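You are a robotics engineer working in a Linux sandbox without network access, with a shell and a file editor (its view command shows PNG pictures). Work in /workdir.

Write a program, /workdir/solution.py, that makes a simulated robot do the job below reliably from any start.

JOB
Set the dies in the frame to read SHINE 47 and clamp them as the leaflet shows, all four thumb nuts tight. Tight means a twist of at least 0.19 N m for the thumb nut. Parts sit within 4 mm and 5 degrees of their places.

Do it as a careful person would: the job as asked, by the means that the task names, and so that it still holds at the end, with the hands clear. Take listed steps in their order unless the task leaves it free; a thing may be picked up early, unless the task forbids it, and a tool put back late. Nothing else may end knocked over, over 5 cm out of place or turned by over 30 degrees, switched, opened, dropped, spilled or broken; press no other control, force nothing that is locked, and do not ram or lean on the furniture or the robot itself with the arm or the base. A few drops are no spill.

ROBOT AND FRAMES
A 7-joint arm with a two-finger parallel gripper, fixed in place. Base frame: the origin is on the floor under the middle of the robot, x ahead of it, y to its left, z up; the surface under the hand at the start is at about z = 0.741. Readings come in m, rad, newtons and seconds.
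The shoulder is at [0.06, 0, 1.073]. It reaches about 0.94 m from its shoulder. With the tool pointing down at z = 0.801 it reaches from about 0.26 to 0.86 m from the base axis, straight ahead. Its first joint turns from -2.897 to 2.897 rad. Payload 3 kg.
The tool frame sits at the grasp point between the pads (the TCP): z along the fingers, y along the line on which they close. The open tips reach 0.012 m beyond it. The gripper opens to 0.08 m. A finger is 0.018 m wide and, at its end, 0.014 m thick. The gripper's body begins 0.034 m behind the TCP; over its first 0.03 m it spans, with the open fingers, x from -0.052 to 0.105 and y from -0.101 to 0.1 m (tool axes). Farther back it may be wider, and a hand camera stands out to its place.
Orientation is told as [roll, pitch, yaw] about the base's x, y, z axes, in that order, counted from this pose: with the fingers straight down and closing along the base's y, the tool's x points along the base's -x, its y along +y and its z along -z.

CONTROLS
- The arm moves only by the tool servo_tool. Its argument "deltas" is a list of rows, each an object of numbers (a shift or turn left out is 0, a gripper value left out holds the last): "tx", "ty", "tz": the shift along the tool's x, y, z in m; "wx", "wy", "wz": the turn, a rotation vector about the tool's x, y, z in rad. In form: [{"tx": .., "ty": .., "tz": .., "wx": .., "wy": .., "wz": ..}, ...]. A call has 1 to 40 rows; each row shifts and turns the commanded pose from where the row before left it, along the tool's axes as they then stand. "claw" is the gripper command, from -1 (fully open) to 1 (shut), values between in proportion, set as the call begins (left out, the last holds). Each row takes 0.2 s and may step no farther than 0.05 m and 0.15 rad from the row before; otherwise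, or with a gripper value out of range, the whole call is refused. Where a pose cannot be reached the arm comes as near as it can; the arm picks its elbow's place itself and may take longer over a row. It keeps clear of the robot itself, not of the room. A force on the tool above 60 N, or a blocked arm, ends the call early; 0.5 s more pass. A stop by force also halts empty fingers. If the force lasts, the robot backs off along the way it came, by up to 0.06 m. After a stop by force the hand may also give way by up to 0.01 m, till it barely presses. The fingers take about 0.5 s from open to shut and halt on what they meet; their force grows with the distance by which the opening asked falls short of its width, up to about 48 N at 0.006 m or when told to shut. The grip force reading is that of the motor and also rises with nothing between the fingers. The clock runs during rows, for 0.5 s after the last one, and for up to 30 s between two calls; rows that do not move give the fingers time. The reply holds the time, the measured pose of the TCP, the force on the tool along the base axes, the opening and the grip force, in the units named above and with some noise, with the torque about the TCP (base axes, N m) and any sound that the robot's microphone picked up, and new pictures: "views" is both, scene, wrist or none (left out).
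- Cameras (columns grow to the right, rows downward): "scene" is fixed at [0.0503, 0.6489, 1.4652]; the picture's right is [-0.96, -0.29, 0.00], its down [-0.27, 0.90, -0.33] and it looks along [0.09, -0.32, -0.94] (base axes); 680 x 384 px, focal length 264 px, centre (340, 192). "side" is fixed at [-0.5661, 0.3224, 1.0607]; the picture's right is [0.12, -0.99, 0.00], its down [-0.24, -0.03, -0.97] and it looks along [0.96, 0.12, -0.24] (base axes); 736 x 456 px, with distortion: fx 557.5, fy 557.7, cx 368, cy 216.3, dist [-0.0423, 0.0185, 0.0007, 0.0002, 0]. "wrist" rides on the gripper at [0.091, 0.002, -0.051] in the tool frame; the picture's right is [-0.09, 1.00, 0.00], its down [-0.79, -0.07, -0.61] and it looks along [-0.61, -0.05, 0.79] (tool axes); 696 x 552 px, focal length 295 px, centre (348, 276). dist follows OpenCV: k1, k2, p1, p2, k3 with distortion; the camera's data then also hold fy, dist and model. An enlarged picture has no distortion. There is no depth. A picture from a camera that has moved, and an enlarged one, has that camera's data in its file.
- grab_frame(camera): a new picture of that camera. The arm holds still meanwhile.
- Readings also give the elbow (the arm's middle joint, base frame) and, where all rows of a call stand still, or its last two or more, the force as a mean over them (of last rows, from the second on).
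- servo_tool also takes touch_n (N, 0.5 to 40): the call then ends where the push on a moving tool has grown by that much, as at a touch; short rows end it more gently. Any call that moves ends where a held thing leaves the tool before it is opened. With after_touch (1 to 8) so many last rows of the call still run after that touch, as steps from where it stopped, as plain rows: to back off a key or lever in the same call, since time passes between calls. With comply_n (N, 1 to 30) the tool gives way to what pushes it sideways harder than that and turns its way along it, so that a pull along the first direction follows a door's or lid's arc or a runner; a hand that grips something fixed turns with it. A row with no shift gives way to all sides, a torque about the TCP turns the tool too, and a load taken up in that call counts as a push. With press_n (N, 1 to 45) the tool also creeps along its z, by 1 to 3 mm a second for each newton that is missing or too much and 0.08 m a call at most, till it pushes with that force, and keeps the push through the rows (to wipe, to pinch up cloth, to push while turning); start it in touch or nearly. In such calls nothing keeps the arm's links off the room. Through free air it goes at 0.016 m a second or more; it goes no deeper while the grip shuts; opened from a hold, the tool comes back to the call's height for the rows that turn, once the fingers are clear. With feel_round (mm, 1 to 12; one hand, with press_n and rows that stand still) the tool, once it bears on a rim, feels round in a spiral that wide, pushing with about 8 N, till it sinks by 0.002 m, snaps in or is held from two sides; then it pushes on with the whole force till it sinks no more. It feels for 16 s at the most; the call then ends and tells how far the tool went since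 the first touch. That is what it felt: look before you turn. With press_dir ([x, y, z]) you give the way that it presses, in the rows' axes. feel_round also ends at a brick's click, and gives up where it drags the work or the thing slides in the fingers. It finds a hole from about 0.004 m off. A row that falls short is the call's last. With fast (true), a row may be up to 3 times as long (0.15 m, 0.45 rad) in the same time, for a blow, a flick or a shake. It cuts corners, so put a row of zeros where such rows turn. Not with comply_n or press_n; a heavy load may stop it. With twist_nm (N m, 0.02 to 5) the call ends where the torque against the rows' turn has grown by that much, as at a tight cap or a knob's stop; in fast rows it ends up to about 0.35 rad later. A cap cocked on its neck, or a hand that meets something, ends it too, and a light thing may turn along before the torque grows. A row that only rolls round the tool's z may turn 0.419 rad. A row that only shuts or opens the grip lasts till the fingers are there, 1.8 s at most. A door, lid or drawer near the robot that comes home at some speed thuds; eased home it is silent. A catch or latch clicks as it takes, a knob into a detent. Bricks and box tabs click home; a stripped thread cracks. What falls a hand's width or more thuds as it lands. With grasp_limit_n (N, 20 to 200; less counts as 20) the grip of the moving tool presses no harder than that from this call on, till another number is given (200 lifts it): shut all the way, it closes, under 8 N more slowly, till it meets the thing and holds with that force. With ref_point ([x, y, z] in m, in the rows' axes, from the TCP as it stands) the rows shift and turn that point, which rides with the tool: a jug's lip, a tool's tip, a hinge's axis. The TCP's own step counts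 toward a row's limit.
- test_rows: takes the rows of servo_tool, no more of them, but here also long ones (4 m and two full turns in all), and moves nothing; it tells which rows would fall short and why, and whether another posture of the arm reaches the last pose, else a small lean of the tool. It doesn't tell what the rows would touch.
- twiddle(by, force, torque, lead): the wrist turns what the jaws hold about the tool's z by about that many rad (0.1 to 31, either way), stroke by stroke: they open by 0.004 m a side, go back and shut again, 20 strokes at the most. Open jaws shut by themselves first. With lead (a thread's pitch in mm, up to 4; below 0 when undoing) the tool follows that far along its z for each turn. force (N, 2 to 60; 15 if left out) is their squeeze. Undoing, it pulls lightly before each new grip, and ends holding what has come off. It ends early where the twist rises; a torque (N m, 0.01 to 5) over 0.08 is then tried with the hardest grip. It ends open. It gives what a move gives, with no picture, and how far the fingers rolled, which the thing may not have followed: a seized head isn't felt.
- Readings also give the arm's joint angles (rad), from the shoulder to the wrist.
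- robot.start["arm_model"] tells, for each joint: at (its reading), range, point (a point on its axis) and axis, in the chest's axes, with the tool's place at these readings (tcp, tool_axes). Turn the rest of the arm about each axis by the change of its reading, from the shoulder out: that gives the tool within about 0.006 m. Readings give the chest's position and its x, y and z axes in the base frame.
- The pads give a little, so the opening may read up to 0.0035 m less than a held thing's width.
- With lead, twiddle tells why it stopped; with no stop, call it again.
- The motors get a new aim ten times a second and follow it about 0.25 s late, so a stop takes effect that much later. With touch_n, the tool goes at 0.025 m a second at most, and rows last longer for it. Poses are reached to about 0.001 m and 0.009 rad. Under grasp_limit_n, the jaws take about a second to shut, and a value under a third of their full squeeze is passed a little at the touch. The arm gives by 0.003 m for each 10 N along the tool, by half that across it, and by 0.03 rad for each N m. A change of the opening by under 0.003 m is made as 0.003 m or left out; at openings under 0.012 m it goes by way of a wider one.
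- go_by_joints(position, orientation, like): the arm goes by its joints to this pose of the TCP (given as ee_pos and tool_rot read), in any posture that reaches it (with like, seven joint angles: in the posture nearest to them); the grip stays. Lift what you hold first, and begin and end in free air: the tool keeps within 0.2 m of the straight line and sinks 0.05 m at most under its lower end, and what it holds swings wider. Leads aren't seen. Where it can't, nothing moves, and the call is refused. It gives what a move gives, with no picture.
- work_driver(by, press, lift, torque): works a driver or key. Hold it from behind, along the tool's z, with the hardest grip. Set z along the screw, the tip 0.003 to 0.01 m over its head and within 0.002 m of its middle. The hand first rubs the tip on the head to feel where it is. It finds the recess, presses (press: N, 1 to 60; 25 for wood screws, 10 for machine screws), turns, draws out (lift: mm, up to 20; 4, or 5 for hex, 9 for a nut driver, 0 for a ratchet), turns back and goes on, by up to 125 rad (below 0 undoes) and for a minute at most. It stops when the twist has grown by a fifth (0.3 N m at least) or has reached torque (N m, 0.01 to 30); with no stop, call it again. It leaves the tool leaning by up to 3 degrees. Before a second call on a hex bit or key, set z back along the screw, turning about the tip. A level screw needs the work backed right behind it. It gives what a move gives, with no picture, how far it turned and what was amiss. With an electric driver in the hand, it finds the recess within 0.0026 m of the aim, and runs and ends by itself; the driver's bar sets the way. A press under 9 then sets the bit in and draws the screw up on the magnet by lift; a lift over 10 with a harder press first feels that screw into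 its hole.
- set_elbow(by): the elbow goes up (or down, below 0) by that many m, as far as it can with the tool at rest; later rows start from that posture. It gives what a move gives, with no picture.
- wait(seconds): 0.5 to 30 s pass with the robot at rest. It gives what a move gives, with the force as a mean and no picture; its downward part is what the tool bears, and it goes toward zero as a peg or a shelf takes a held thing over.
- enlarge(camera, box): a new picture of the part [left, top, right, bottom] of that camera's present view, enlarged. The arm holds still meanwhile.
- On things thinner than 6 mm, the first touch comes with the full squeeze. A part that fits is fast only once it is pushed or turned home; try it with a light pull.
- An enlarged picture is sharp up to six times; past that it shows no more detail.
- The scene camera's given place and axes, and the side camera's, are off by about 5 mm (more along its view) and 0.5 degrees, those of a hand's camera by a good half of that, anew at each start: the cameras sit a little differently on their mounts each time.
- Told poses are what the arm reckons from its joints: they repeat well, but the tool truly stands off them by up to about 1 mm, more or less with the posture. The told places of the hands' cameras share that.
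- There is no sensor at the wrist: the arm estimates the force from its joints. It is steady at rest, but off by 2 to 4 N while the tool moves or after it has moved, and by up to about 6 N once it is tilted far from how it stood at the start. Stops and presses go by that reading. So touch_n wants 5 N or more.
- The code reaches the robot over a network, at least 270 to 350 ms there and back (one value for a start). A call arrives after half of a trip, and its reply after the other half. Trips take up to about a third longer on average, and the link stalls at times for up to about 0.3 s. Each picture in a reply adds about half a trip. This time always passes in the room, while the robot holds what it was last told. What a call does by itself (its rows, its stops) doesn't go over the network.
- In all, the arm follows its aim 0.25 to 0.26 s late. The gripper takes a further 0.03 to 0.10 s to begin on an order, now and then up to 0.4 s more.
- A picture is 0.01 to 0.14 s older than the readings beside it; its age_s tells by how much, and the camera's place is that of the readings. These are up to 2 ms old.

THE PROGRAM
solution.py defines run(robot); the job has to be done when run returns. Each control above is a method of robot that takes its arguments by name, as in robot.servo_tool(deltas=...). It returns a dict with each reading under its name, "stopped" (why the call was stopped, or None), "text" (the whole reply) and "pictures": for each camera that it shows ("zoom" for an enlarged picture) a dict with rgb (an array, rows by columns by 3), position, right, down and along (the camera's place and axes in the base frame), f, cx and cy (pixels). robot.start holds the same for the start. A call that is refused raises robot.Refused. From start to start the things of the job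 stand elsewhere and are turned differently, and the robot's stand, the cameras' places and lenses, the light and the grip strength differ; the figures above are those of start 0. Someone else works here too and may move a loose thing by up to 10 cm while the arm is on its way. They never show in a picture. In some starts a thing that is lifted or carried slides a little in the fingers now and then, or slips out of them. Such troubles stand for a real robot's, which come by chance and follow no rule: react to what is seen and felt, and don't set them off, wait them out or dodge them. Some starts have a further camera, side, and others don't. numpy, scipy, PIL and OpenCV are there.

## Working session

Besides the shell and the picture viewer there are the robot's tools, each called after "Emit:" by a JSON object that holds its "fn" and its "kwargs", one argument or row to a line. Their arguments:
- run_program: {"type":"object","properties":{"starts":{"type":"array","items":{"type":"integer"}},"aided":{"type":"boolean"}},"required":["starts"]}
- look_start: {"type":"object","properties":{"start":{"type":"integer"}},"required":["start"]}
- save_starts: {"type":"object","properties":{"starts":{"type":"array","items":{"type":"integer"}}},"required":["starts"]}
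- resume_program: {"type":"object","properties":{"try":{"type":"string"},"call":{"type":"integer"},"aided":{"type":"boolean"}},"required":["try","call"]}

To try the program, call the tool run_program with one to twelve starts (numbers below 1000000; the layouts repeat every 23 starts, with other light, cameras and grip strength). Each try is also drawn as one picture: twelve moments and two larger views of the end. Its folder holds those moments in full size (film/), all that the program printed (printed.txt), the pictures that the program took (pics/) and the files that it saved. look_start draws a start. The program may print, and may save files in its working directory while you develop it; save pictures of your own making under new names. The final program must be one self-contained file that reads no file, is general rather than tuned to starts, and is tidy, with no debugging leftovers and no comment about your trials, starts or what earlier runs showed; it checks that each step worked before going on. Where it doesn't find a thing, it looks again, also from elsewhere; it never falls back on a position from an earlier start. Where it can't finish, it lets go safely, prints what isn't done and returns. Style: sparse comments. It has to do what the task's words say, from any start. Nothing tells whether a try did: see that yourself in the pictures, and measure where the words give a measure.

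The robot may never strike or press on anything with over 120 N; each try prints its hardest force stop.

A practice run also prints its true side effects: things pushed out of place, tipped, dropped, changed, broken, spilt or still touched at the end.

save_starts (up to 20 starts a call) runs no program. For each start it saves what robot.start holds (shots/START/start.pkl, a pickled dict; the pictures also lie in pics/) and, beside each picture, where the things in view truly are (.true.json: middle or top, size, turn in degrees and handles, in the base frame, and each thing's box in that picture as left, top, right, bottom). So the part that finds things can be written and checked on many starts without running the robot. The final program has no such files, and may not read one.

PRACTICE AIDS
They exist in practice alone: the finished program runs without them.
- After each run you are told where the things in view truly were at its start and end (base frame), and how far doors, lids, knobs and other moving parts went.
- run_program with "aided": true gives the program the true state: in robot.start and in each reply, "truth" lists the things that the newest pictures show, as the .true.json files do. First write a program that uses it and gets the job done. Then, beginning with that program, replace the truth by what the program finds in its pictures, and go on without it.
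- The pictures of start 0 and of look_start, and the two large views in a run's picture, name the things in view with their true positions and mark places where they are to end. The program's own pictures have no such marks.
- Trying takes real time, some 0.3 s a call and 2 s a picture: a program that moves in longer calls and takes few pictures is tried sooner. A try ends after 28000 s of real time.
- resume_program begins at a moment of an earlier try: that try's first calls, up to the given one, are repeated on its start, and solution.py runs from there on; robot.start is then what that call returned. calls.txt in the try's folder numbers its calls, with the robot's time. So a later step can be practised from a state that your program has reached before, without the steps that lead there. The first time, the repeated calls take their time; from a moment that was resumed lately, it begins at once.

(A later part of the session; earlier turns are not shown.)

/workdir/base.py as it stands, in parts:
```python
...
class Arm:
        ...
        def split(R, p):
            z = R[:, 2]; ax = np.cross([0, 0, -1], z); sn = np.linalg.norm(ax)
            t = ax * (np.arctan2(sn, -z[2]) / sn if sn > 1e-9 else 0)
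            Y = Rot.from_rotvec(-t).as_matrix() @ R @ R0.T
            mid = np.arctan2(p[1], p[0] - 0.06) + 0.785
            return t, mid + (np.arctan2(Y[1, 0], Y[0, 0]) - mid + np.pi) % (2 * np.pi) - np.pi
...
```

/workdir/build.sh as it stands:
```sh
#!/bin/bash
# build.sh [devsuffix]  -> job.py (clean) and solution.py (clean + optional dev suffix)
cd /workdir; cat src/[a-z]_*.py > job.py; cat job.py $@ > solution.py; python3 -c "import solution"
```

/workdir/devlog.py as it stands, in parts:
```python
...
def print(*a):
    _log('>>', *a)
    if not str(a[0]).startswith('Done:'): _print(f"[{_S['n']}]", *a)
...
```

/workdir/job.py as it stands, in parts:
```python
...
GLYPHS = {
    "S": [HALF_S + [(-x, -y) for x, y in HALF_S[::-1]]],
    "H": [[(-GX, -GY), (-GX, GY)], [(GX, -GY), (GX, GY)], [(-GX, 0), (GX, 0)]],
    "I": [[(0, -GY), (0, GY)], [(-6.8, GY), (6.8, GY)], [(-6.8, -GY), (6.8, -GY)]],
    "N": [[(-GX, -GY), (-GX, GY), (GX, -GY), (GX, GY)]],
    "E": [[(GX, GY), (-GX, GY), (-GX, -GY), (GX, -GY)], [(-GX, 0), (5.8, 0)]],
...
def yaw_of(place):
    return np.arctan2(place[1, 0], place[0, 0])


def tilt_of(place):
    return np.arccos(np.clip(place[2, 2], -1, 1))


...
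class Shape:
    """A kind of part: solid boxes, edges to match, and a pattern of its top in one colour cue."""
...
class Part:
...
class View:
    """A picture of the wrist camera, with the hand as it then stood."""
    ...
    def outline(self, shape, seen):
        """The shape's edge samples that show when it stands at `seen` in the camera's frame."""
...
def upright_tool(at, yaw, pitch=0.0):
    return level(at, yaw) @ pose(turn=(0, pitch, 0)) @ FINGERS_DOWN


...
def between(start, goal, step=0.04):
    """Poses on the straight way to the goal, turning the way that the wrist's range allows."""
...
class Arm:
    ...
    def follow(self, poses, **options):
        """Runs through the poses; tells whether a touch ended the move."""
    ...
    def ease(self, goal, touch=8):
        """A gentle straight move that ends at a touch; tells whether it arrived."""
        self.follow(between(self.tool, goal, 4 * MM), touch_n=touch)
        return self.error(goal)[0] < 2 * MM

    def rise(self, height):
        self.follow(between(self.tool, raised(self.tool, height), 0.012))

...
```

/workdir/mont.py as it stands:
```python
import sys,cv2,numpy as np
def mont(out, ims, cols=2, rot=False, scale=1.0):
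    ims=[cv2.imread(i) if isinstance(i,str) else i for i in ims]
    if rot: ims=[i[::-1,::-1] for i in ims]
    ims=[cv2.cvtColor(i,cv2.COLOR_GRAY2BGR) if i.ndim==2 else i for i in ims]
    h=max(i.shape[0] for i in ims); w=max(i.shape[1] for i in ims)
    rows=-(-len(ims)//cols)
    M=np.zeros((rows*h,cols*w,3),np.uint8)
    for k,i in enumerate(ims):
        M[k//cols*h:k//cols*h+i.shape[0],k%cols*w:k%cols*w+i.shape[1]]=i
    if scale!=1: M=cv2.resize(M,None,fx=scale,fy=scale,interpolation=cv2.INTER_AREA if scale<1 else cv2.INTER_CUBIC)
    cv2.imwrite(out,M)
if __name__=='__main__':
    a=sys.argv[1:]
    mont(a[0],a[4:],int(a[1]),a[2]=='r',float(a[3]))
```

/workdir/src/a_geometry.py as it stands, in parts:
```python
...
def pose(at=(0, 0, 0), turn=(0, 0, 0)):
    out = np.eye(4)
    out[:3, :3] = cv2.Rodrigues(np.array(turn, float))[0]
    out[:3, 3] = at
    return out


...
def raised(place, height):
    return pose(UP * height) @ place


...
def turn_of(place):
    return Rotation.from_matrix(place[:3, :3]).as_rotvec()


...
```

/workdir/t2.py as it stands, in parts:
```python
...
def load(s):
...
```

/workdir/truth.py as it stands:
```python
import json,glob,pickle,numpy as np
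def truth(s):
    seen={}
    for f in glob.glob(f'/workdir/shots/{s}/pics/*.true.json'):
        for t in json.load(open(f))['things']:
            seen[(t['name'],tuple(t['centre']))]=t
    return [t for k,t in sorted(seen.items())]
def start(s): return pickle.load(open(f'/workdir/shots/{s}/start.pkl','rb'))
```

```bash
cd /workdir
cut -c1-170 runs/012_start0/log.txt | head -125; ls runs/012_start0/pics | wc -l;  ls runs/012_start0/pics | tail -3
```

```text
[46 68s] frame [346.8 467.2 740.6] yaw -4.15 S 1.0299 q 0.97 cal [ 0.4 -0.2  1.4] [-0.8  4.9 -6.9] parts 147EFHINSbbnnnnssss
[49 81s]  scan + nut[159.3 98.1  0.1] - nut[158.7 98.2 -0. ]
[50 81s]  measure S [-56.3 101.5  -0.1] yaw 125.0 tilt 0.4 d [ 0.4 -0.2  0.1] q 0.86
[50 81s]  grasp S cost 1.8 final True r 0.620 [-1.6  0.  23.4] yaw 0.0 tilt 7.4
[53 88s]  measure S [-56.4 101.3   0.3] yaw 124.9 tilt 0.5 d [-0.2  0.2  0.4] q 0.84
[58 97s]  seized S w 63.5/63.9
[60 100s]  hold S slid [-0.3  0.5  0. ] turn [ 0.  -0.4  0.2] q 0.81
[68 113s]  measure S [-116.8    0.3    8.4] yaw 180.0 tilt 0.2 d [-0.3 -0.3 -0.3] q 0.87
[68 113s] >> Done: die S
[71 120s]  scan + S[-116.1  0.4  7.7] - S[-116.8  0.2  8.4]
[72 120s]  measure H [-329.8   28.3   -1.1] yaw 87.1 tilt 4.6 d [ 1.  -1.1 -0.7] q 0.90
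[72 120s]  grasp H cost 0.1 final True r 0.520 [ 0.   0.  22.3] yaw 0.0 tilt 0.0
[75 126s]  measure H [-330.1   27.     0.2] yaw 87.1 tilt 0.4 d [-1.2  0.3  1.4] q 0.82
[79 133s]  ease True [ 0.1 -0.5  1.1] [-1.4, -1.1, 1.2]
[80 135s]  seized H w 63.5/63.9
[82 140s]  hold H slid [-0.1  0.1  1.5] turn [-0.  -0.7 -0.1] q 0.70
[86 147s] servo_tool {'touch_n': 8} -> stopped in row 8: the force on the tool changed by as much a [0.2688, 0.4726, 0.7723] [-2.1, -1.9, 2.2] w 0.0635  
[90 152s]  measure H [-81.9  -0.1   8.5] yaw 179.9 tilt 0.2 d [-0.3 -0.2 -0.6] q 0.86
[90 152s] >> Done: die H
[93 160s]  scan + F[-429.8 -99.8  0. ] - F[-430.6 -99.4  -0.2]
[94 160s]  measure I [-234.9 -144.9    0.2] yaw 10.2 tilt 0.8 d [ 1.1 -0.2  0.8] q 0.92
[94 160s]  grasp I cost 0.2 final True r 0.342 [ 0.   0.  22.3] yaw 180.0 tilt 0.0
[97 168s]  measure I [-234.9 -144.8    0.1] yaw 10.2 tilt 0.1 d [ 0.2  0.1 -0.1] q 0.82
[102 177s]  seized I w 63.5/63.9
[104 181s]  hold I slid [ 0.1  0.1 -0.5] turn [ 0.3 -0.2  0.2] q 0.80
[109 190s]  ease True [ 1.4  0.3 -0.3] [2.3, 0.1, 0.2]
[112 194s]  measure I [-46.2  -0.4   8.8] yaw -0.5 tilt 0.5 d [-0.1  0.2 -0.1] q 0.91
[112 194s] >> Done: die I
[116 202s]  measure N [-224.9  132.7    0.2] yaw 15.6 tilt 0.3 d [ 0.4 -0.8  0.4] q 0.91
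[116 202s]  grasp N cost 8.9 final True r 0.620 [-1.6  0.  23.4] yaw 180.0 tilt 7.4
[119 209s]  measure N [-224.8  132.7    0.3] yaw 15.5 tilt 0.2 d [ 0.1 -0.1  0.1] q 0.80
[124 218s]  seized N w 63.5/63.9
[126 223s]  hold N slid [-0.6  0.1 -0.4] turn [-0.1 -0.7  0.3] q 0.69
[134 236s]  measure N [-11.4  -0.4   8.4] yaw -0.0 tilt 0.4 d [ 0.9  0.1 -0.5] q 0.85
[134 236s] >> Done: die N
[137 244s]  scan + 1[406.2 -99.3  0.2] - 1[407. -98.7 -0.2]
[138 244s]  measure E [233.8  46.5  -0.6] yaw -102.4 tilt 10.7 d [-2.7 -0.1 -0.3] q 0.64
[138 244s]  grasp E cost 5.3 final True r 0.720 [-1.6  0.  23.4] yaw 180.0 tilt 7.4
[141 251s]  measure E [233.1  42.4   0.5] yaw -102.5 tilt 0.4 d [3.8 0.2 1.9] q 0.79
[146 260s]  seized E w 63.5/63.9
[148 264s]  hold E slid [-0.6  0.1  0.1] turn [ 0.  -0.5  0.1] q 0.74
[156 277s]  measure E [23.9 -0.6  8.8] yaw -0.1 tilt 0.6 d [ 0.9  0.  -0.1] q 0.92
[156 277s] >> Done: die E
[159 286s]  scan + nut[158.8 97.4  0.1] - nut[159.3 98.1  0.1]
[160 286s]  measure 4 [ 304.8 -105.7    0.4] yaw 162.7 tilt 3.4 d [-1.2  1.   0.6] q 0.74
[160 286s]  grasp 4 cost 0.3 final True r 0.675 [ 0.   0.  22.3] yaw 0.0 tilt 0.0
[163 295s]  measure 4 [ 303.7 -105.3    0.4] yaw 162.8 tilt 0.3 d [ 1.2 -0.  -0. ] q 0.75
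[168 304s]  seized 4 w 63.5/63.9
[170 310s]  hold 4 slid [-0.2  0.1  0.1] turn [ 0.2 -0.5 -0. ] q 0.77
[178 323s]  measure 4 [78.6  0.2  8.4] yaw 0.2 tilt 0.6 d [ 0.2 -0.1 -0.4] q 0.78
[178 323s] >> Done: die 4
[181 329s]  scan + 1[ 406.6 -100.  -0.2] - 1[406.2 -99.3  0.2]
[182 329s]  measure 7 [391.1  85.3  -0.1] yaw 124.3 tilt 0.3 d [-1.   0.4  0.2] q 0.95
[182 329s]  grasp 7 cost 16.4 final False r 0.861 [-0.  6. 20.] yaw -90.0 tilt 29.8
[185 335s]  measure 7 [391.2  85.3   0.4] yaw 124.2 tilt 0.3 d [-0.1 -0.2  0.5] q 0.80
[190 344s]  seized 7 w 34.8/35.0
[194 352s]  set down [301.6  79.    0.5] yaw 124.1 tilt 0.2
[197 358s]  scan + 1[406.4 -99.6  0.2] - 1[ 406.6 -100.  -0.2]
[198 358s]  measure 7 [301.3  79.2   0.2] yaw 124.4 tilt 0.3 d [ 0.3  0.1 -0.3] q 0.95
[198 358s]  grasp 7 cost 0.1 final True r 0.792 [ 0.   0.  22.3] yaw 0.0 tilt 0.0
[201 365s]  measure 7 [301.2  78.8   0.6] yaw 124.2 tilt 0.3 d [-0.3  0.3  0.4] q 0.87
[206 374s]  seized 7 w 63.5/63.9
[208 379s]  hold 7 slid [-0.5  0.2  0.5] turn [0.2 0.5 0. ] q 0.82
[216 392s]  measure 7 [117.   -0.1   8.7] yaw -0.1 tilt 0.2 d [-0.2  0.  -0.2] q 0.61
[216 392s] >> Done: die 7
[220 398s]  measure 4 [81.3  0.7  7.3] yaw -0.2 tilt 8.4 d [ 2.8  0.5 -1.1] q 0.65
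[220 398s]  grasp 4 cost 10.3 final True r 0.590 [ 1.6 -0.  23.4] yaw 180.0 tilt 7.4
[223 407s]  measure 4 [78.4  0.2  8.7] yaw -0.3 tilt 0.4 d [-2.6 -0.5  1.8] q 0.59
[227 414s]  ease True [0.  1.2 0.8] [-1.7, -0.4, 1.5]
[228 416s]  seized 4 w 63.5/63.9
[230 418s]  hold 4 slid [-1.2  0.3  0.7] turn [ 0.2 -0.6  0.1] q 0.68
[235 427s]  ease True [-1.9 -0.2  0.2] [-4.8, -0.7, -2.3]
[238 431s]  measure 4 [81.9  0.3  8.6] yaw 0.1 tilt 0.1 d [1.3 0.  0.1] q 0.59
[238 431s] >> Done: closing up 47
[241 439s]  scan + nut[-204.7  -5.4  0.1] spacer[-259.6 -240.6  0. ] - nut[-205.  -5.1  -0.1]
[244 444s]  scan +  - spacer[-259.6 -240.6  0. ]
[247 449s]  scan + nut[-204.5  -5.2  0.1] - nut[-204.7  -5.4  0.1]
[248 449s]  measure spacer [-358.  -172.9   -0.2] yaw 87.1 tilt 0.2 d [ 0.7 -0.1 -0.2] q 0.79
[248 449s]  grasp spacer cost 0.2 final True r 0.331 [ 0.   0.  22.3] yaw 0.0 tilt 0.0
[251 457s]  measure spacer [-357.8 -172.3   -0.1] yaw 87.1 tilt 1.7 d [ 0.6 -0.2  0.2] q 0.91
[256 466s]  seized spacer w 62.9/63.9
[258 471s]  hold spacer slid [ 0.9 -0.2 -1.1] turn [-0.2 -4.  -0. ] q 0.78
[262 478s]  ease True [ 0.7 -0.3 -1.5] [-0.6, -1.5, 1.7]
[264 481s] servo_tool {'claw': -0.8} -> stopped in row 1: the force on the tool passed its limit at  [0.3972, 0.4631, 0.7716] [-1.2, -0.6, -0.9] w 0.067  
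[266 483s]  measure spacer [52.4  0.2  8.7] yaw 179.7 tilt 0.3 d [-0.4 -0.1 -1.5] q 0.47
[266 483s] >> spacer: the spacer is not where it was expected; trying again
[271 494s]  scan + nut[-173.9 134.8  0.1] - nut[-174.7 135.5  -0. ]
[272 494s]  measure spacer [54.2  0.8  8. ] yaw 179.9 tilt 9.5 d [-2.2 -0.7 -2.2] q 0.75
[272 494s]  grasp spacer cost 10.4 final True r 0.575 [-1.6  0.  23.4] yaw 0.0 tilt 7.4
[275 504s]  measure spacer [52.9  0.4  8.7] yaw 179.6 tilt 0.6 d [1.2 0.4 0.9] q 0.51
[279 512s]  seized spacer w 62.9/63.9
[281 514s]  hold spacer slid [-1.4 -0.2  0.4] turn [ 0.2 -1.7 -0.4] q 0.77
[289 526s]  measure spacer [53.9 -0.2  8.4] yaw 179.6 tilt 0.3 d [-1.2  0.5 -0.2] q 0.49
[289 526s] >> spacer: the spacer is not where it was expected; trying again
[294 537s]  scan + nut[-174.5 134.9  0.1] - nut[-173.9 134.8  0.1]
[295 537s]  measure spacer [52.1 -0.4 10.1] yaw -179.9 tilt 2.1 d [0.6 0.7 1.4] q 0.69
[295 537s] >> Done: spacer
[298 543s]  scan + I[-46.9  0.1  7.9] N[-11.8 -0.1  8.1] S[-117.4  1.1  7.6] - S[-116.1  0.4  7.7] I[-46.3 -0.4  8.8] N[-11.5 -0.5  8.4]
[299 543s]  measure bar [  55.  -173.    -0.9] yaw 179.6 tilt 2.5 d [ 1.7 -0.2 -0.8] q 0.97
[299 543s]  grasp bar cost 0.4 final True r 0.439 [ 0.   0.  15.6] yaw 0.0 tilt 0.0
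[302 553s]  measure bar [  55.  -173.    -1.9] yaw 179.6 tilt 1.8 d [-0.   0.1 -1. ] q 0.79
[307 562s]  seized bar w 20.3/20.6
[309 565s]  hold bar slid [ 0.  -0.1 -1.4] turn [-0.  -1.1 -0. ] q 0.98
[318 583s]  scan + nut[-204.3  -5.6  0.1] nut[211.1 -39.7  0.1] - nut[211.4 -39.6 -0. ] nut[-204.5  -5.2  0.1]
[319 583s]  measure bar [-1.2 44.6 16.8] yaw -179.8 tilt 2.8 d [ 0.5 -0.2 -0.2] q 0.78
[319 583s]  grasp bar cost 18.0 final False r 0.587 [-157.6    0.    17.5] yaw 0.0 tilt 14.9
[322 595s]  measure bar [-1.6 44.2 16.9] yaw -179.8 tilt 0.1 d [0.4 0.4 0.1] q 0.72
[327 604s]  seized bar w 20.5/20.6
[327 604s] >> bar: no free place for the bar; trying again
[329 611s] servo_tool {} -> stopped in row 7: the held thing left the tool; the commande [0.5062, 0.3813, 0.8047] [-2.3, -1.2, 0.4] w 0.0  
[329 611s] >> bar: the bar slipped out; trying again
[334 622s]  scan + nut[159.1 97.8  0.1] spacer[53.2 0.3 8.6] - I[-46.9  0.1  7.9] N[-11.8 -0.1  8.1] nut[158.8 97.4  0.1] H[-81.9 -0.2  8.5] E[23.8 -0.6 8.8] 7[117.  -0.1
[335 622s]  measure bar [  34.4 -101.3   -0.7] yaw 9.3 tilt 2.2 d [-1.2  0.2 -0.5] q 0.96
[335 622s]  grasp bar cost 0.4 final True r 0.480 [ 0.   0.  15.6] yaw 0.0 tilt 0.0
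[338 630s]  measure bar [  34.5 -101.6   -0.5] yaw 9.4 tilt 1.6 d [-0.  -0.3  0.2] q 0.97
[342 637s]  ease True [-0.4  1.   0.2] [-1.2, -1.5, 0.5]
[343 639s]  seized bar w 20.3/20.6
[345 646s]  hold bar slid [-5.3  0.2 -0.2] turn [ 0.   0.4 -0.1] q 0.99
[349 652s] servo_tool {'touch_n': 6} -> stopped in row 4: the force on the tool changed by as much a [0.3549, 0.5117, 0.7936] [-0.2, -1.0, 0.3] w 0.0203  
[349 652s]  ease False [-0.2 -0.6 -9.5] [-0.2, -1.0, 0.3]
[349 652s] >> bar: it caught on the studs; trying again
[354 663s]  set down [  11.  -104.7    0.2] yaw 179.8 tilt 0.1
[357 671s]  scan + nut[-204.5  -5.5  -0.1] nut[158.9 97.4  0.2] - nut[159.1 97.8  0.1] nut[-204.3  -5.6  0.1] S[-117.4  1.1  7.6]
[358 671s]  measure bar [  12.7 -104.1   -0.6] yaw 179.5 tilt 3.7 d [-1.7 -0.6 -0.9] q 0.96
[358 671s]  grasp bar cost 0.3 final True r 0.465 [ 0.   0.  15.6] yaw 0.0 tilt 0.0
226
483_zoom.png
486_zoom.json
486_zoom.png
```

View /workdir/runs/012_start0/film.png

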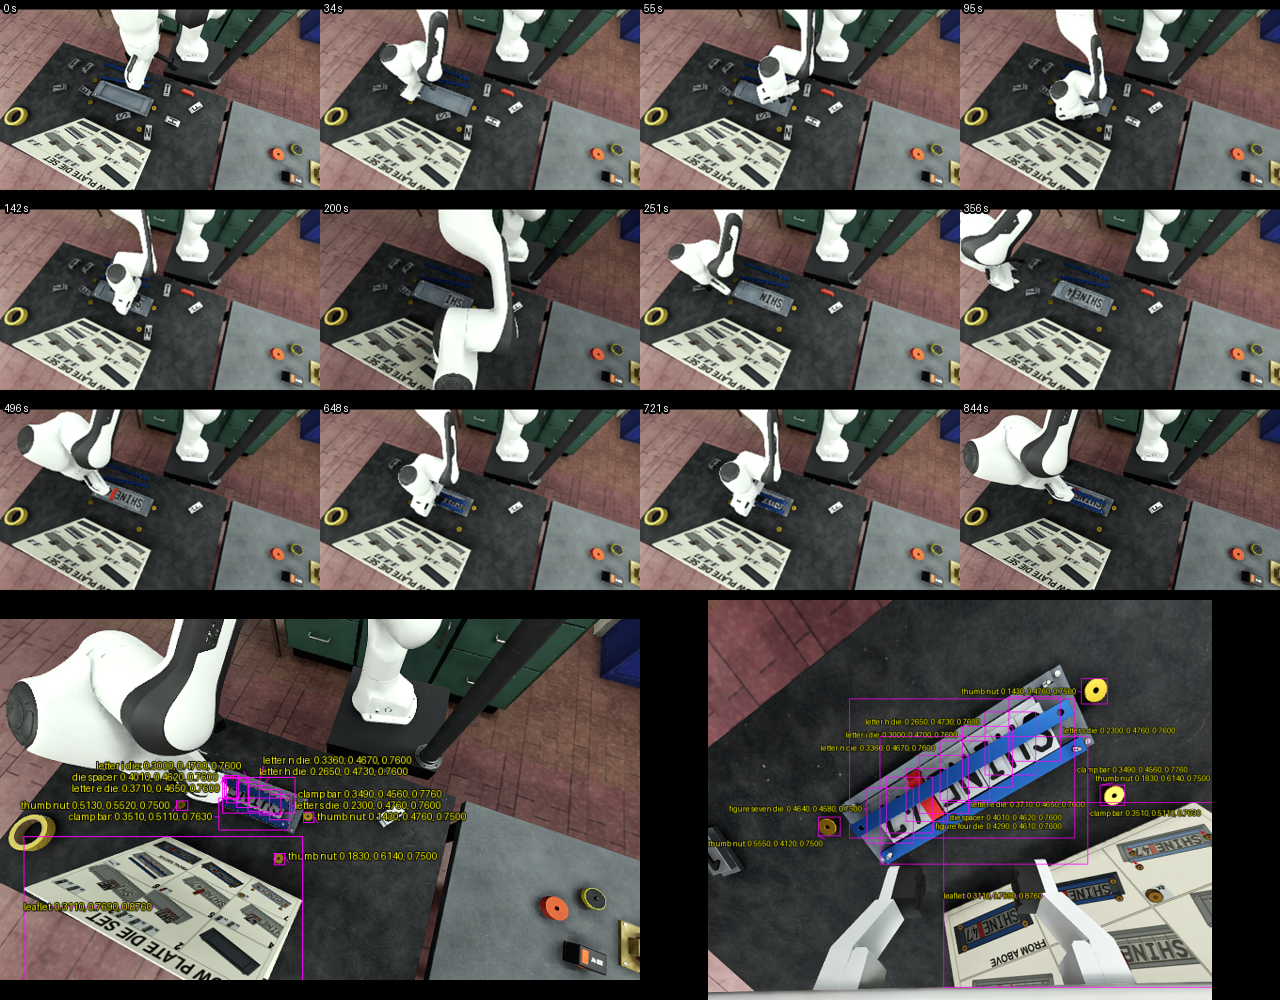

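```bash
cd /workdir && ls -ld --time-style=full-iso runs/008* runs/009* | awk '{print $7,$9}' | sort | tr '\n' ' '; cat > rp.py <<'E'
from job import *
import pickle,glob,json,time
from mont import mont
np.set_printoptions(suppress=True,precision=1,linewidth=200)
class Run:
    def __init__(s,name):
        s.dir=glob.glob(f'/workdir/runs/{name}')[0]; s.D=pickle.load(open(s.dir+'/dev.pkl','rb'))
        files=sorted((f for f in glob.glob(s.dir+'/pics/*.png') if '/000_' not in f),key=lambda f:int(f.split('/')[-1].split('_')[0]))
        assert len(files)==len(s.D['views']),(len(files),len(s.D['views']))
        s.files=dict(zip(sorted(s.D['views']),files)); s.fits=s.D['fits']
        if 'frame' in s.D:
            s.frame=s.D['frame']; s.shapes={k:Shape(k,s.D['scale']) for k in (*GLYPHS,'spacer','bar','nut','frame')}
    def view(s,n):
        m=s.D['views'][n]; return View(dict(m['pic'],rgb=cv2.imread(s.files[n])[...,::-1]),m['tool'],m['opening'],s.D.get('correction',np.eye(4)))
    def ps(s,T):
        L=inv(s.frame)@T; return f"{L[:3,3]*1e3} yaw {np.degrees(yaw_of(L)):.1f} tilt {np.degrees(tilt_of(L)):.1f}"
def overlay(v,*parts,gamma=.6):
    im=(255*(v.rgb/255)**gamma).astype('u1')[...,::-1].copy()
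    for p,c in zip(parts,((0,255,0),(0,0,255),(255,255,0))*9):
        for u in v.outline(p.shape,inv(v.camera)@p.place)[1]: cv2.circle(im,tuple(np.int32(np.rint(u*16))),18,c,-1,cv2.LINE_AA,4)
    return im
E
python3 - <<'E'
from rp import *
r=Run('012*'); ims=[]
for t,k,n,a,b,q in r.fits:
    if n in (138,220,82,258,266,345): ims.append(overlay(r.view(n),Part(r.shapes[k],b)))
mont('v/a.png',ims,3,True,.9)
E
```

```text
16:05:21.354969642 runs/008_start15 16:05:21.946969670 runs/008_start21 16:05:22.654969704 runs/008_start4 16:05:23.630969751 runs/008_start9 16:05:42.262970641 runs/008_start2 16:05:42.710970663 runs/008_start1 16:05:42.746970665 runs/008_start10 16:05:45.690970805 runs/008_start3 16:05:59.854971482 runs/008_start19 16:06:00.650971520 runs/008_start22 16:08:27.386978535 runs/009_start0 16:08:27.422978537 runs/009_start19 16:08:28.426978585 runs/009_start10 16:08:28.754978601 runs/009_start1 
```

View /workdir/v/a.png

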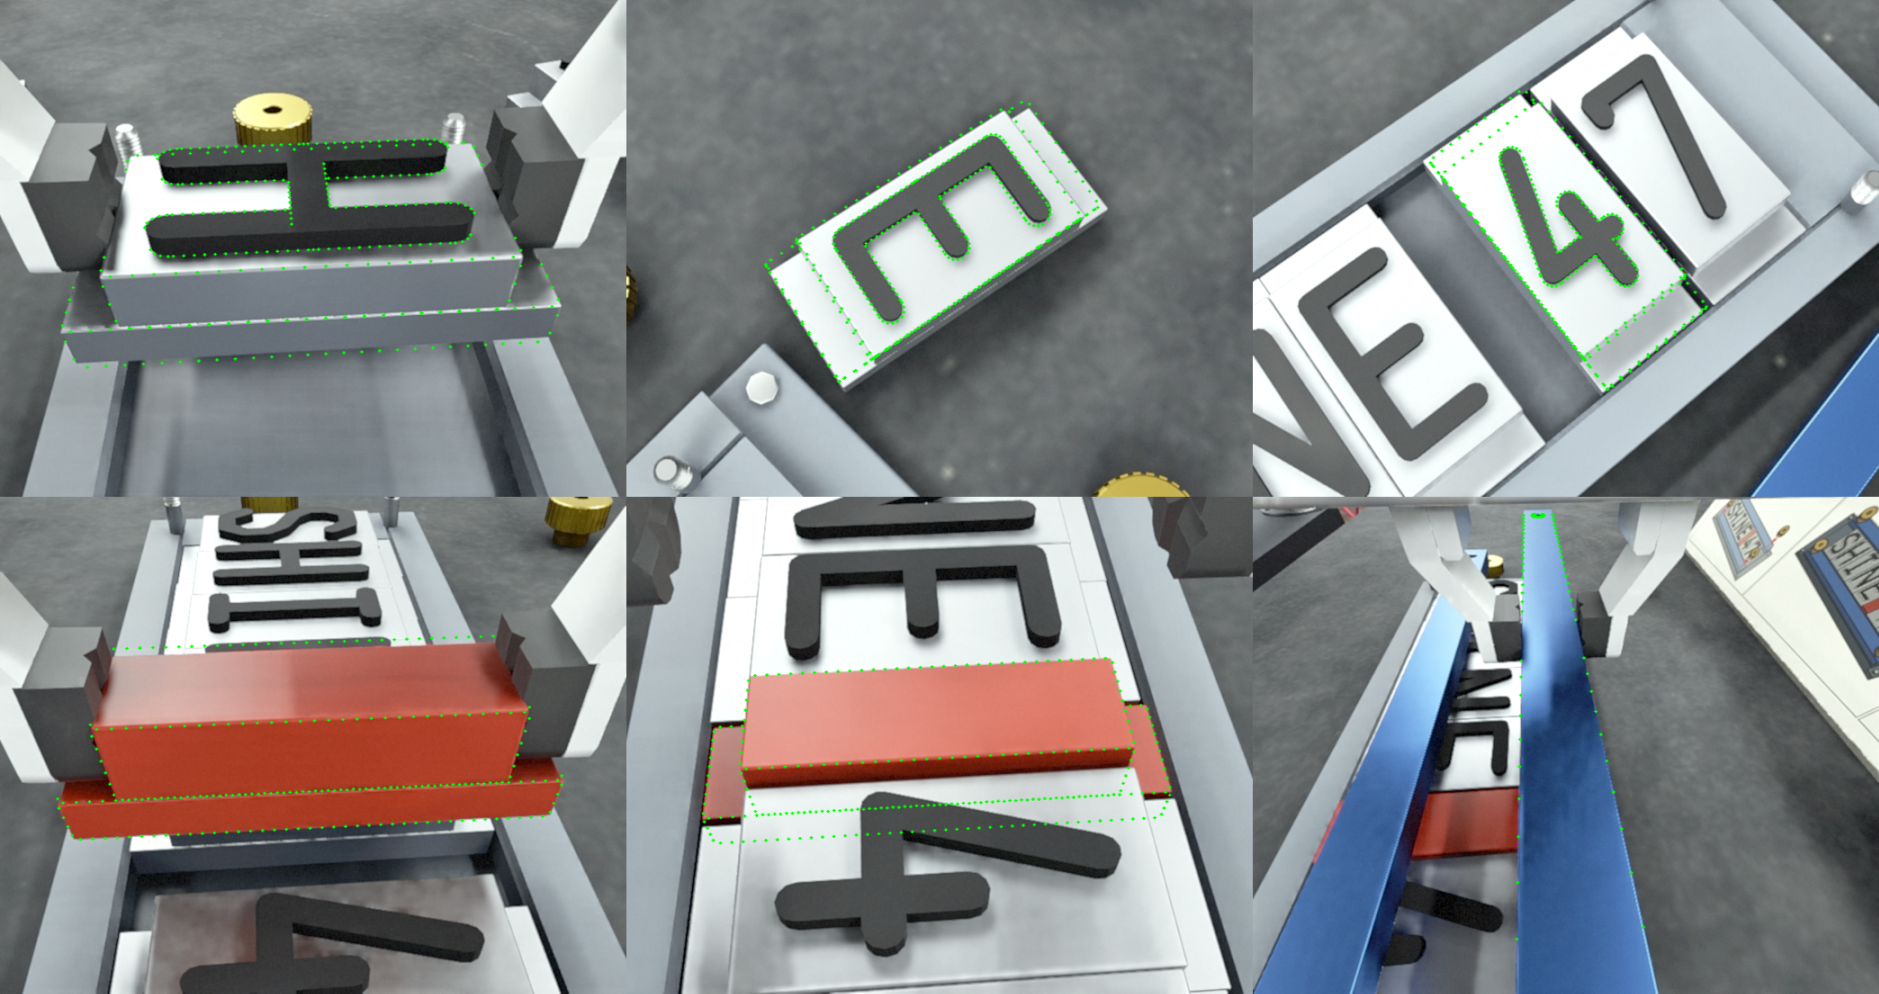

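```bash
cd /workdir && cat > x1.py <<'E'

np.set_printoptions(suppress=True, precision=1, linewidth=200)
def run(robot):
    arm=Arm(robot); rng=np.random.default_rng(0)
    def e(g):
        o=inv(g)@arm.tool; return f"{o[:3,3]*1e3}{turn_of(o)*1e3}".replace('  ',' ').replace('[ ','[')
    for i in range(10):
        a=rng.uniform(0,1.6); r=rng.uniform(.35,.55)
        g=upright_tool((.06+r*np.cos(a),r*np.sin(a),.83),a+rng.uniform(-1,2))
        o=[]
        arm.follow(between(arm.tool,raised(g,.04))); o.append('T'+e(raised(g,.04)))
        arm.reading=robot.servo_tool(deltas=[{}]*3); o.append('w'+e(raised(g,.04)))
        for k in range(2):
            arm.follow(between(arm.tool, raised(g, .022) @ pose(turn=(0, 0, 0.015)))+[raised(g,.02)]); o.append('S'+e(raised(g,.02)))
        arm.ease(g); o.append('E'+e(g))
        arm.reading=robot.servo_tool(deltas=[{}]*3); o.append('w'+e(g))
        print(' '.join(o)); arm.rise(.04)
E
./build.sh x1.py
```

```text
(no output)
```

Emit:
{"fn": "run_program", "kwargs": {
  "starts": [0],
  "aided": true
}}

```text
start 0: the program ran to its end; ended at 133 s after 71 calls; force stops 0; side effects: none; picture: runs/013_start0/film.png
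truly, at the start (base frame, m): letter s die middle [0.298, 0.571, 0.752], turned 121.0 degrees; letter h die middle [0.02, 0.517, 0.752], turned -97.0 degrees; letter i die middle [0.102, 0.339, 0.752], turned 6.0 degrees; letter n die middle [0.132, 0.615, 0.752], turned 11.0 degrees; letter e die middle [0.582, 0.492, 0.752], turned -107.0 degrees; die spacer middle [-0.022, 0.32, 0.752], turned -97.0 degrees; figure four die middle [0.642, 0.34, 0.752], turned 158.0 degrees; figure seven die middle [0.743, 0.523, 0.752], turned 120.0 degrees; clamp bar middle [0.391, 0.29, 0.746], turned -4.0 degrees; clamp bar middle [0.376, 0.363, 0.746], turned 5.0 degrees; thumb nut middle [0.183, 0.614, 0.75], turned -94.0 degrees; thumb nut middle [0.555, 0.412, 0.75], turned -176.0 degrees; thumb nut middle [0.143, 0.476, 0.75], turned -132.0 degrees; thumb nut middle [0.513, 0.552, 0.75], turned -2.0 degrees; letter f die middle [-0.089, 0.399, 0.752], turned -41.0 degrees; leaflet middle [0.311, 0.769, 0.876], turned -7.0 degrees
truly, at the end (base frame, m): letter s die middle [0.298, 0.571, 0.752], turned 121.0 degrees; letter h die middle [0.02, 0.517, 0.752], turned -97.0 degrees; letter i die middle [0.102, 0.339, 0.752], turned 6.0 degrees; letter n die middle [0.132, 0.615, 0.752], turned 11.0 degrees; letter e die middle [0.582, 0.492, 0.752], turned -107.0 degrees; die spacer middle [-0.022, 0.32, 0.752], turned -97.0 degrees; figure four die middle [0.642, 0.34, 0.752], turned 158.0 degrees; figure seven die middle [0.743, 0.523, 0.752], turned 120.0 degrees; clamp bar middle [0.391, 0.29, 0.746], turned -4.0 degrees; clamp bar middle [0.376, 0.363, 0.746], turned 5.0 degrees; thumb nut middle [0.183, 0.614, 0.75], turned -94.0 degrees; thumb nut middle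 [0.555, 0.412, 0.75], turned -176.0 degrees; thumb nut middle [0.143, 0.476, 0.75], turned -132.0 degrees; thumb nut middle [0.513, 0.552, 0.75], turned -2.0 degrees; letter f die middle [-0.089, 0.399, 0.752], turned -41.0 degrees; leaflet middle [0.311, 0.769, 0.876], turned -7.0 degrees
T[0.3 -0.5 -0.3][-0. -2. -0.9] w[0.1 -0.4 -0.2][-0. -2. -0.9] S[0.3 0.3 0.5][2. 0. 6.1] S[0.1 0.2 -0.3][2. -0. -2.9] E[0. 0.1 0. ][2. -0. -2.9] w[0. -0. 0.][2. -0. -2.9]
T[-0.1 0.3 3.2][-5. -2. -0.3] w[-0.2 0.3 3.2][-5. -2.  1.7] S[-0.4 -0.7 -0.2][2. -2. -1.3] S[-0.1 0.7 -0.3][2. -2. -0.3] E[0.3 0.5 0.2][2. -2. -0.3] w[0.3 0.5 0.1][2. -2. -0.3]
T[-0.6 -0.6 1.3][-3.  7.  1.5] w[-0.4 -0.8 1.1][-3.  7.  1.5] S[-0.6 0.7 -0.4][2. -2.  1.5] S[-0. -0.8 -0.2][-4. -2. -0.5] E[0.2 -0.1 0.9][-4. -2. -0.5] w[0.1 -0.1 0.8][-4. -2. -0.5]
T[0.1 -0.1 0. ][-2. -3. -3.7] w[0. -0.3 0.1][-0. -3. -3.7] S[-0.2 -0.5 -0.7][2. -2.  0.3] S[0.3 0.6 0.2][-9.  3.  1.3] E[-0.4 0.4 0.3][2. -2.  1.3] w[-0.4 0.4 0.2][2. -2.  1.3]
T[0.8 0.4 -0.6][-2.  4. -3.2] w[0.8 0.4 -0.6][-2.  4. -1.2] S[0.2 -0.5 0.7][2. -2. -1.2] S[0. -0.5 -0.5][2. -2.  0.8] E[0.1 0.2 0.4][-4.  5.  0.8] w[0. 0.1 0.3][-4.  4.  0.8]
T[-0.5 0.6 2.4][-2. -2. -0.6] w[-0.7 0.8 2.4][-2. -2. -1.6] S[-0. -0.6 0.4][-2.  0. -1.6] S[-0.2 -0.3 -0.3][-2. -2.  4.4] E[-0.2 0.2 0.4][5.  4. -5.6] w[-0.2 0.2 0.3][5.  4. -5.6]
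T[-0.6 0.7 -0.2][-2. -2.  6.5] w[-0.8 0.7 -0.1][0. -2.  4.5] S[0.2 -0.5 -0.1][0.  0. -4.5] S[0.3 -0.3 -0.3][0. 0. 4.5] E[0.1 0.6 0.6][0. 0. 4.5] w[0.1 0.6 0.5][0. 0. 4.5]
T[-0.8 -0.1 1. ][-7. -2. -4.6] w[-0.8 -0.1 0.9][-7. -2. -4.6] S[-0.  0.3 -0.4][3. -2. -0.6] S[-0.7 -0.5 0.6][-5.  4. -1.6] E[0.5 -0.1 0.1][2. -2. -1.6] w[0.4 -0.1 0. ][2. -2. -1.6]
T[0.3 -0.9 -0.1][-5. -2.  5.2] w[0.2 -0.9 -0.2][-5. -2.  7.2] S[-0.2 -0.1 0.3][4. -0. -2.8] S[0.1 -0.1 0. ][4. -0. -2.8] E[0.5 0.4 -0.2][-3.  3. -2.7] w[0.4 0.5 -0.3][-3.  3. -2.7]
T[-0.3 -1.  0.5][-5. -4.  0.7] w[0.1 -1.3 0.4][-5. -4.  0.7] S[0. -0.5 0. ][3. 2. 1.7] S[-0. -0.2 -0.3][3. 2. 1.7] E[-0.3 0.5 0.2][-3. -3.  1.7] w[-0.3 0.5 0.2][-3. -3.  1.7]
```

```bash
cd /workdir && cat > x1.py <<'E'

np.set_printoptions(suppress=True, precision=1, linewidth=200)
def run(robot):
    arm=Arm(robot); rng=np.random.default_rng(0)
    def e(g):
        o=inv(g)@arm.tool; return f"{o[:3,3]*1e3}{np.rint(turn_of(o)*1e3).astype(int)}".replace('  ',' ').replace('[ ','[')
    for i in range(8):
        a=rng.uniform(0.4,1.2); r=rng.uniform(.35,.55)
        g=upright_tool((.06+r*np.cos(a),r*np.sin(a),.83),(i%4)*np.pi/4)
        o=[]
        arm.follow(between(arm.tool,raised(g,.04)))
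        for k in range(3):
            m=1 if i<4 else .7
            arm.follow(between(arm.tool, raised(g, .02) @ pose((.003*m,.003*m,-.003*m),(.027*m,.027*m,.027*m)))+[raised(g,.02)]); o.append('S'+e(raised(g,.02)))
        arm.ease(g); o.append('E'+e(g))
        print(' '.join(o)); arm.rise(.04)
E
./build.sh x1.py
```

```text
(no output)
```

Emit:
{"fn": "run_program", "kwargs": {
  "starts": [0],
  "aided": true
}}

```text
start 0: the program ran to its end; ended at 90 s after 49 calls; force stops 0; side effects: none; picture: runs/014_start0/film.png
truly, at the start (base frame, m): letter s die middle [0.298, 0.571, 0.752], turned 121.0 degrees; letter h die middle [0.02, 0.517, 0.752], turned -97.0 degrees; letter i die middle [0.102, 0.339, 0.752], turned 6.0 degrees; letter n die middle [0.132, 0.615, 0.752], turned 11.0 degrees; letter e die middle [0.582, 0.492, 0.752], turned -107.0 degrees; die spacer middle [-0.022, 0.32, 0.752], turned -97.0 degrees; figure four die middle [0.642, 0.34, 0.752], turned 158.0 degrees; figure seven die middle [0.743, 0.523, 0.752], turned 120.0 degrees; clamp bar middle [0.391, 0.29, 0.746], turned -4.0 degrees; clamp bar middle [0.376, 0.363, 0.746], turned 5.0 degrees; thumb nut middle [0.183, 0.614, 0.75], turned -94.0 degrees; thumb nut middle [0.555, 0.412, 0.75], turned -176.0 degrees; thumb nut middle [0.143, 0.476, 0.75], turned -132.0 degrees; thumb nut middle [0.513, 0.552, 0.75], turned -2.0 degrees; letter f die middle [-0.089, 0.399, 0.752], turned -41.0 degrees; leaflet middle [0.311, 0.769, 0.876], turned -7.0 degrees
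truly, at the end (base frame, m): letter s die middle [0.298, 0.571, 0.752], turned 121.0 degrees; letter h die middle [0.02, 0.517, 0.752], turned -97.0 degrees; letter i die middle [0.102, 0.339, 0.752], turned 6.0 degrees; letter n die middle [0.132, 0.615, 0.752], turned 11.0 degrees; letter e die middle [0.582, 0.492, 0.752], turned -107.0 degrees; die spacer middle [-0.022, 0.32, 0.752], turned -97.0 degrees; figure four die middle [0.642, 0.34, 0.752], turned 158.0 degrees; figure seven die middle [0.743, 0.523, 0.752], turned 120.0 degrees; clamp bar middle [0.391, 0.29, 0.746], turned -4.0 degrees; clamp bar middle [0.376, 0.363, 0.746], turned 5.0 degrees; thumb nut middle [0.183, 0.614, 0.75], turned -94.0 degrees; thumb nut middle [0.555, 0.412, 0.75], turned -176.0 degrees; thumb nut middle [0.143, 0.476, 0.75], turned -132.0 degrees; thumb nut middle [0.513, 0.552, 0.75], turned -2.0 degrees; letter f die middle [-0.089, 0.399, 0.752], turned -41.0 degrees; leaflet middle [0.311, 0.769, 0.876], turned -7.0 degrees
S[0.2 0.4 -0.8][0 2 0] S[-0.3 -0.3 0.4][6 -5 -2] S[-0.6 0.1 0. ][0 4 -2] E[0.7 0.1 0.1][-2 -3 -2]
S[-0.6 -0.2 0.4][-5 2 1] S[0.1 -0.2 0.3][3 -2 1] S[-0.8 0.5 -0.3][-5 -2 -4] E[0. -0.7 -0.6][3 4 -2]
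S[-0.1 -0.4 0.2][1 -3 7] S[0.4 -0.2 -0.2][3 -5 -2] S[0.1 0.6 -0.4][-2 5 -2] E[-0.5 0.5 0.6][-4 -2 -2]
S[0. 0.4 0.3][-5 -2 3] S[0. -0.5 -0.1][0 -2 0] S[-1.  0.6 0.5][-2 6 0] E[0.9 -0.8 -0.5][2 -2 0]
S[0.3 0.7 -0.3][0 3 -2] S[-0. -0.3 0.9][0 0 4] S[-0.3 -0.3 -1. ][0 -2 -5] E[0.5 0. -0.1][0 0 2]
S[0.5 0. -0.2][3 -2 5] S[-0.8 0.3 0. ][-2 3 -4] S[0.5 -0.2 0.3][2 -5 3] E[-0.  0.2 -0.2][-4 2 1]
S[-0.2 0.6 0.3][2 0 2] S[0.1 -0.5 0. ][4 0 -7] S[-0.6 0.3 0. ][-3 0 7] E[0.3 0.1 -0.2][4 -2 -1]
S[-0.5 0.1 0.6][2 2 -2] S[-0.2 -0.  0.3][-7 2 3] S[0.2 0.3 -0.3][7 -2 -4] E[0.4 0.1 0.3][-5 2 3]
```

```bash
cd /workdir && cat > x1.py <<'E'

np.set_printoptions(suppress=True, precision=1, linewidth=200)
def run(robot):
    arm=Arm(robot)
    for yaw in (0,.7):
        arm.follow(between(arm.tool,upright_tool((.35,.35,.86),yaw))); arm.reading=robot.servo_tool(deltas=[{}]*3)
        t0=arm.tool; c=0; o=[]
        for d in (.3,.3,.3,.3,1,-1,2.3,-2,4.3,-4,8.3,-8,20.3,-20,1.4,1.4):
            arm.reading=robot.servo_tool(deltas=[dict(tx=d/1e3),{},{}]); c+=d
            o.append(f"{c:.1f}:{(inv(t0)@arm.tool)[:2,3]*1e3}".replace('  ',' ').replace('[ ','['))
        print(' '.join(o))
    t0=arm.tool; c=0; o=[]
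    for d in (3,3,3,8.7,-8.7,20,-17.4,38,-34.9,73,-69.8):
        arm.reading=robot.servo_tool(deltas=[dict(wz=d/1e3),{},{}]); c+=d
        o.append(f"{c:.1f}:{turn_of(inv(t0)@arm.tool)[2]*1e3:.0f}")
    print(' '.join(o))
E
./build.sh x1.py
```

```text
(no output)
```

Emit:
{"fn": "run_program", "kwargs": {
  "starts": [0],
  "aided": true
}}

```text
start 0: the program ran to its end; ended at 70 s after 48 calls; force stops 0; side effects: none; picture: runs/015_start0/film.png
truly, at the start (base frame, m): letter s die middle [0.298, 0.571, 0.752], turned 121.0 degrees; letter h die middle [0.02, 0.517, 0.752], turned -97.0 degrees; letter i die middle [0.102, 0.339, 0.752], turned 6.0 degrees; letter n die middle [0.132, 0.615, 0.752], turned 11.0 degrees; letter e die middle [0.582, 0.492, 0.752], turned -107.0 degrees; die spacer middle [-0.022, 0.32, 0.752], turned -97.0 degrees; figure four die middle [0.642, 0.34, 0.752], turned 158.0 degrees; figure seven die middle [0.743, 0.523, 0.752], turned 120.0 degrees; clamp bar middle [0.391, 0.29, 0.746], turned -4.0 degrees; clamp bar middle [0.376, 0.363, 0.746], turned 5.0 degrees; thumb nut middle [0.183, 0.614, 0.75], turned -94.0 degrees; thumb nut middle [0.555, 0.412, 0.75], turned -176.0 degrees; thumb nut middle [0.143, 0.476, 0.75], turned -132.0 degrees; thumb nut middle [0.513, 0.552, 0.75], turned -2.0 degrees; letter f die middle [-0.089, 0.399, 0.752], turned -41.0 degrees; leaflet middle [0.311, 0.769, 0.876], turned -7.0 degrees
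truly, at the end (base frame, m): letter s die middle [0.298, 0.571, 0.752], turned 121.0 degrees; letter h die middle [0.02, 0.517, 0.752], turned -97.0 degrees; letter i die middle [0.102, 0.339, 0.752], turned 6.0 degrees; letter n die middle [0.132, 0.615, 0.752], turned 11.0 degrees; letter e die middle [0.582, 0.492, 0.752], turned -107.0 degrees; die spacer middle [-0.022, 0.32, 0.752], turned -97.0 degrees; figure four die middle [0.642, 0.34, 0.752], turned 158.0 degrees; figure seven die middle [0.743, 0.523, 0.752], turned 120.0 degrees; clamp bar middle [0.391, 0.29, 0.746], turned -4.0 degrees; clamp bar middle [0.376, 0.363, 0.746], turned 5.0 degrees; thumb nut middle [0.183, 0.614, 0.75], turned -94.0 degrees; thumb nut middle [0.555, 0.412, 0.75], turned -176.0 degrees; thumb nut middle [0.143, 0.476, 0.75], turned -132.0 degrees; thumb nut middle [0.513, 0.552, 0.75], turned -2.0 degrees; figure one die middle [0.745, 0.338, 0.752], turned -17.0 degrees; leaflet middle [0.311, 0.769, 0.876], turned -7.0 degrees
0.3:[0. -0.] 0.6:[1.1 0.6] 0.9:[1.1 0.6] 1.2:[1.1 0.6] 2.2:[2.2 0.2] 1.2:[1.2 0.4] 3.5:[4. 0.5] 1.5:[1.6 0.1] 5.8:[5.7 -0. ] 1.8:[2.1 0.3] 10.1:[10.5 0.2] 2.1:[2.4 -0.2] 22.4:[22.8 0.2] 2.4:[2.8 -0.1] 3.8:[4.1 -0.3] 5.2:[5.5 0.8]
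0.3:[-0. 0.] 0.6:[-0. 0.] 0.9:[1.3 0.5] 1.2:[1.3 0.5] 2.2:[1.9 0. ] 1.2:[1. -0.2] 3.5:[2.9 0.4] 1.5:[1.4 -0.1] 5.8:[5.1 0.1] 1.8:[2. -0.1] 10.1:[9.7 -0.2] 2.1:[2.2 0.4] 22.4:[22.  0.2] 2.4:[2.9 0.5] 3.8:[3.6 0.2] 5.2:[4.7 0. ]
3.0:0 6.0:0 9.0:9 17.7:17 9.0:9 29.0:26 11.6:10 49.6:46 14.7:16 87.7:84 17.9:21
```

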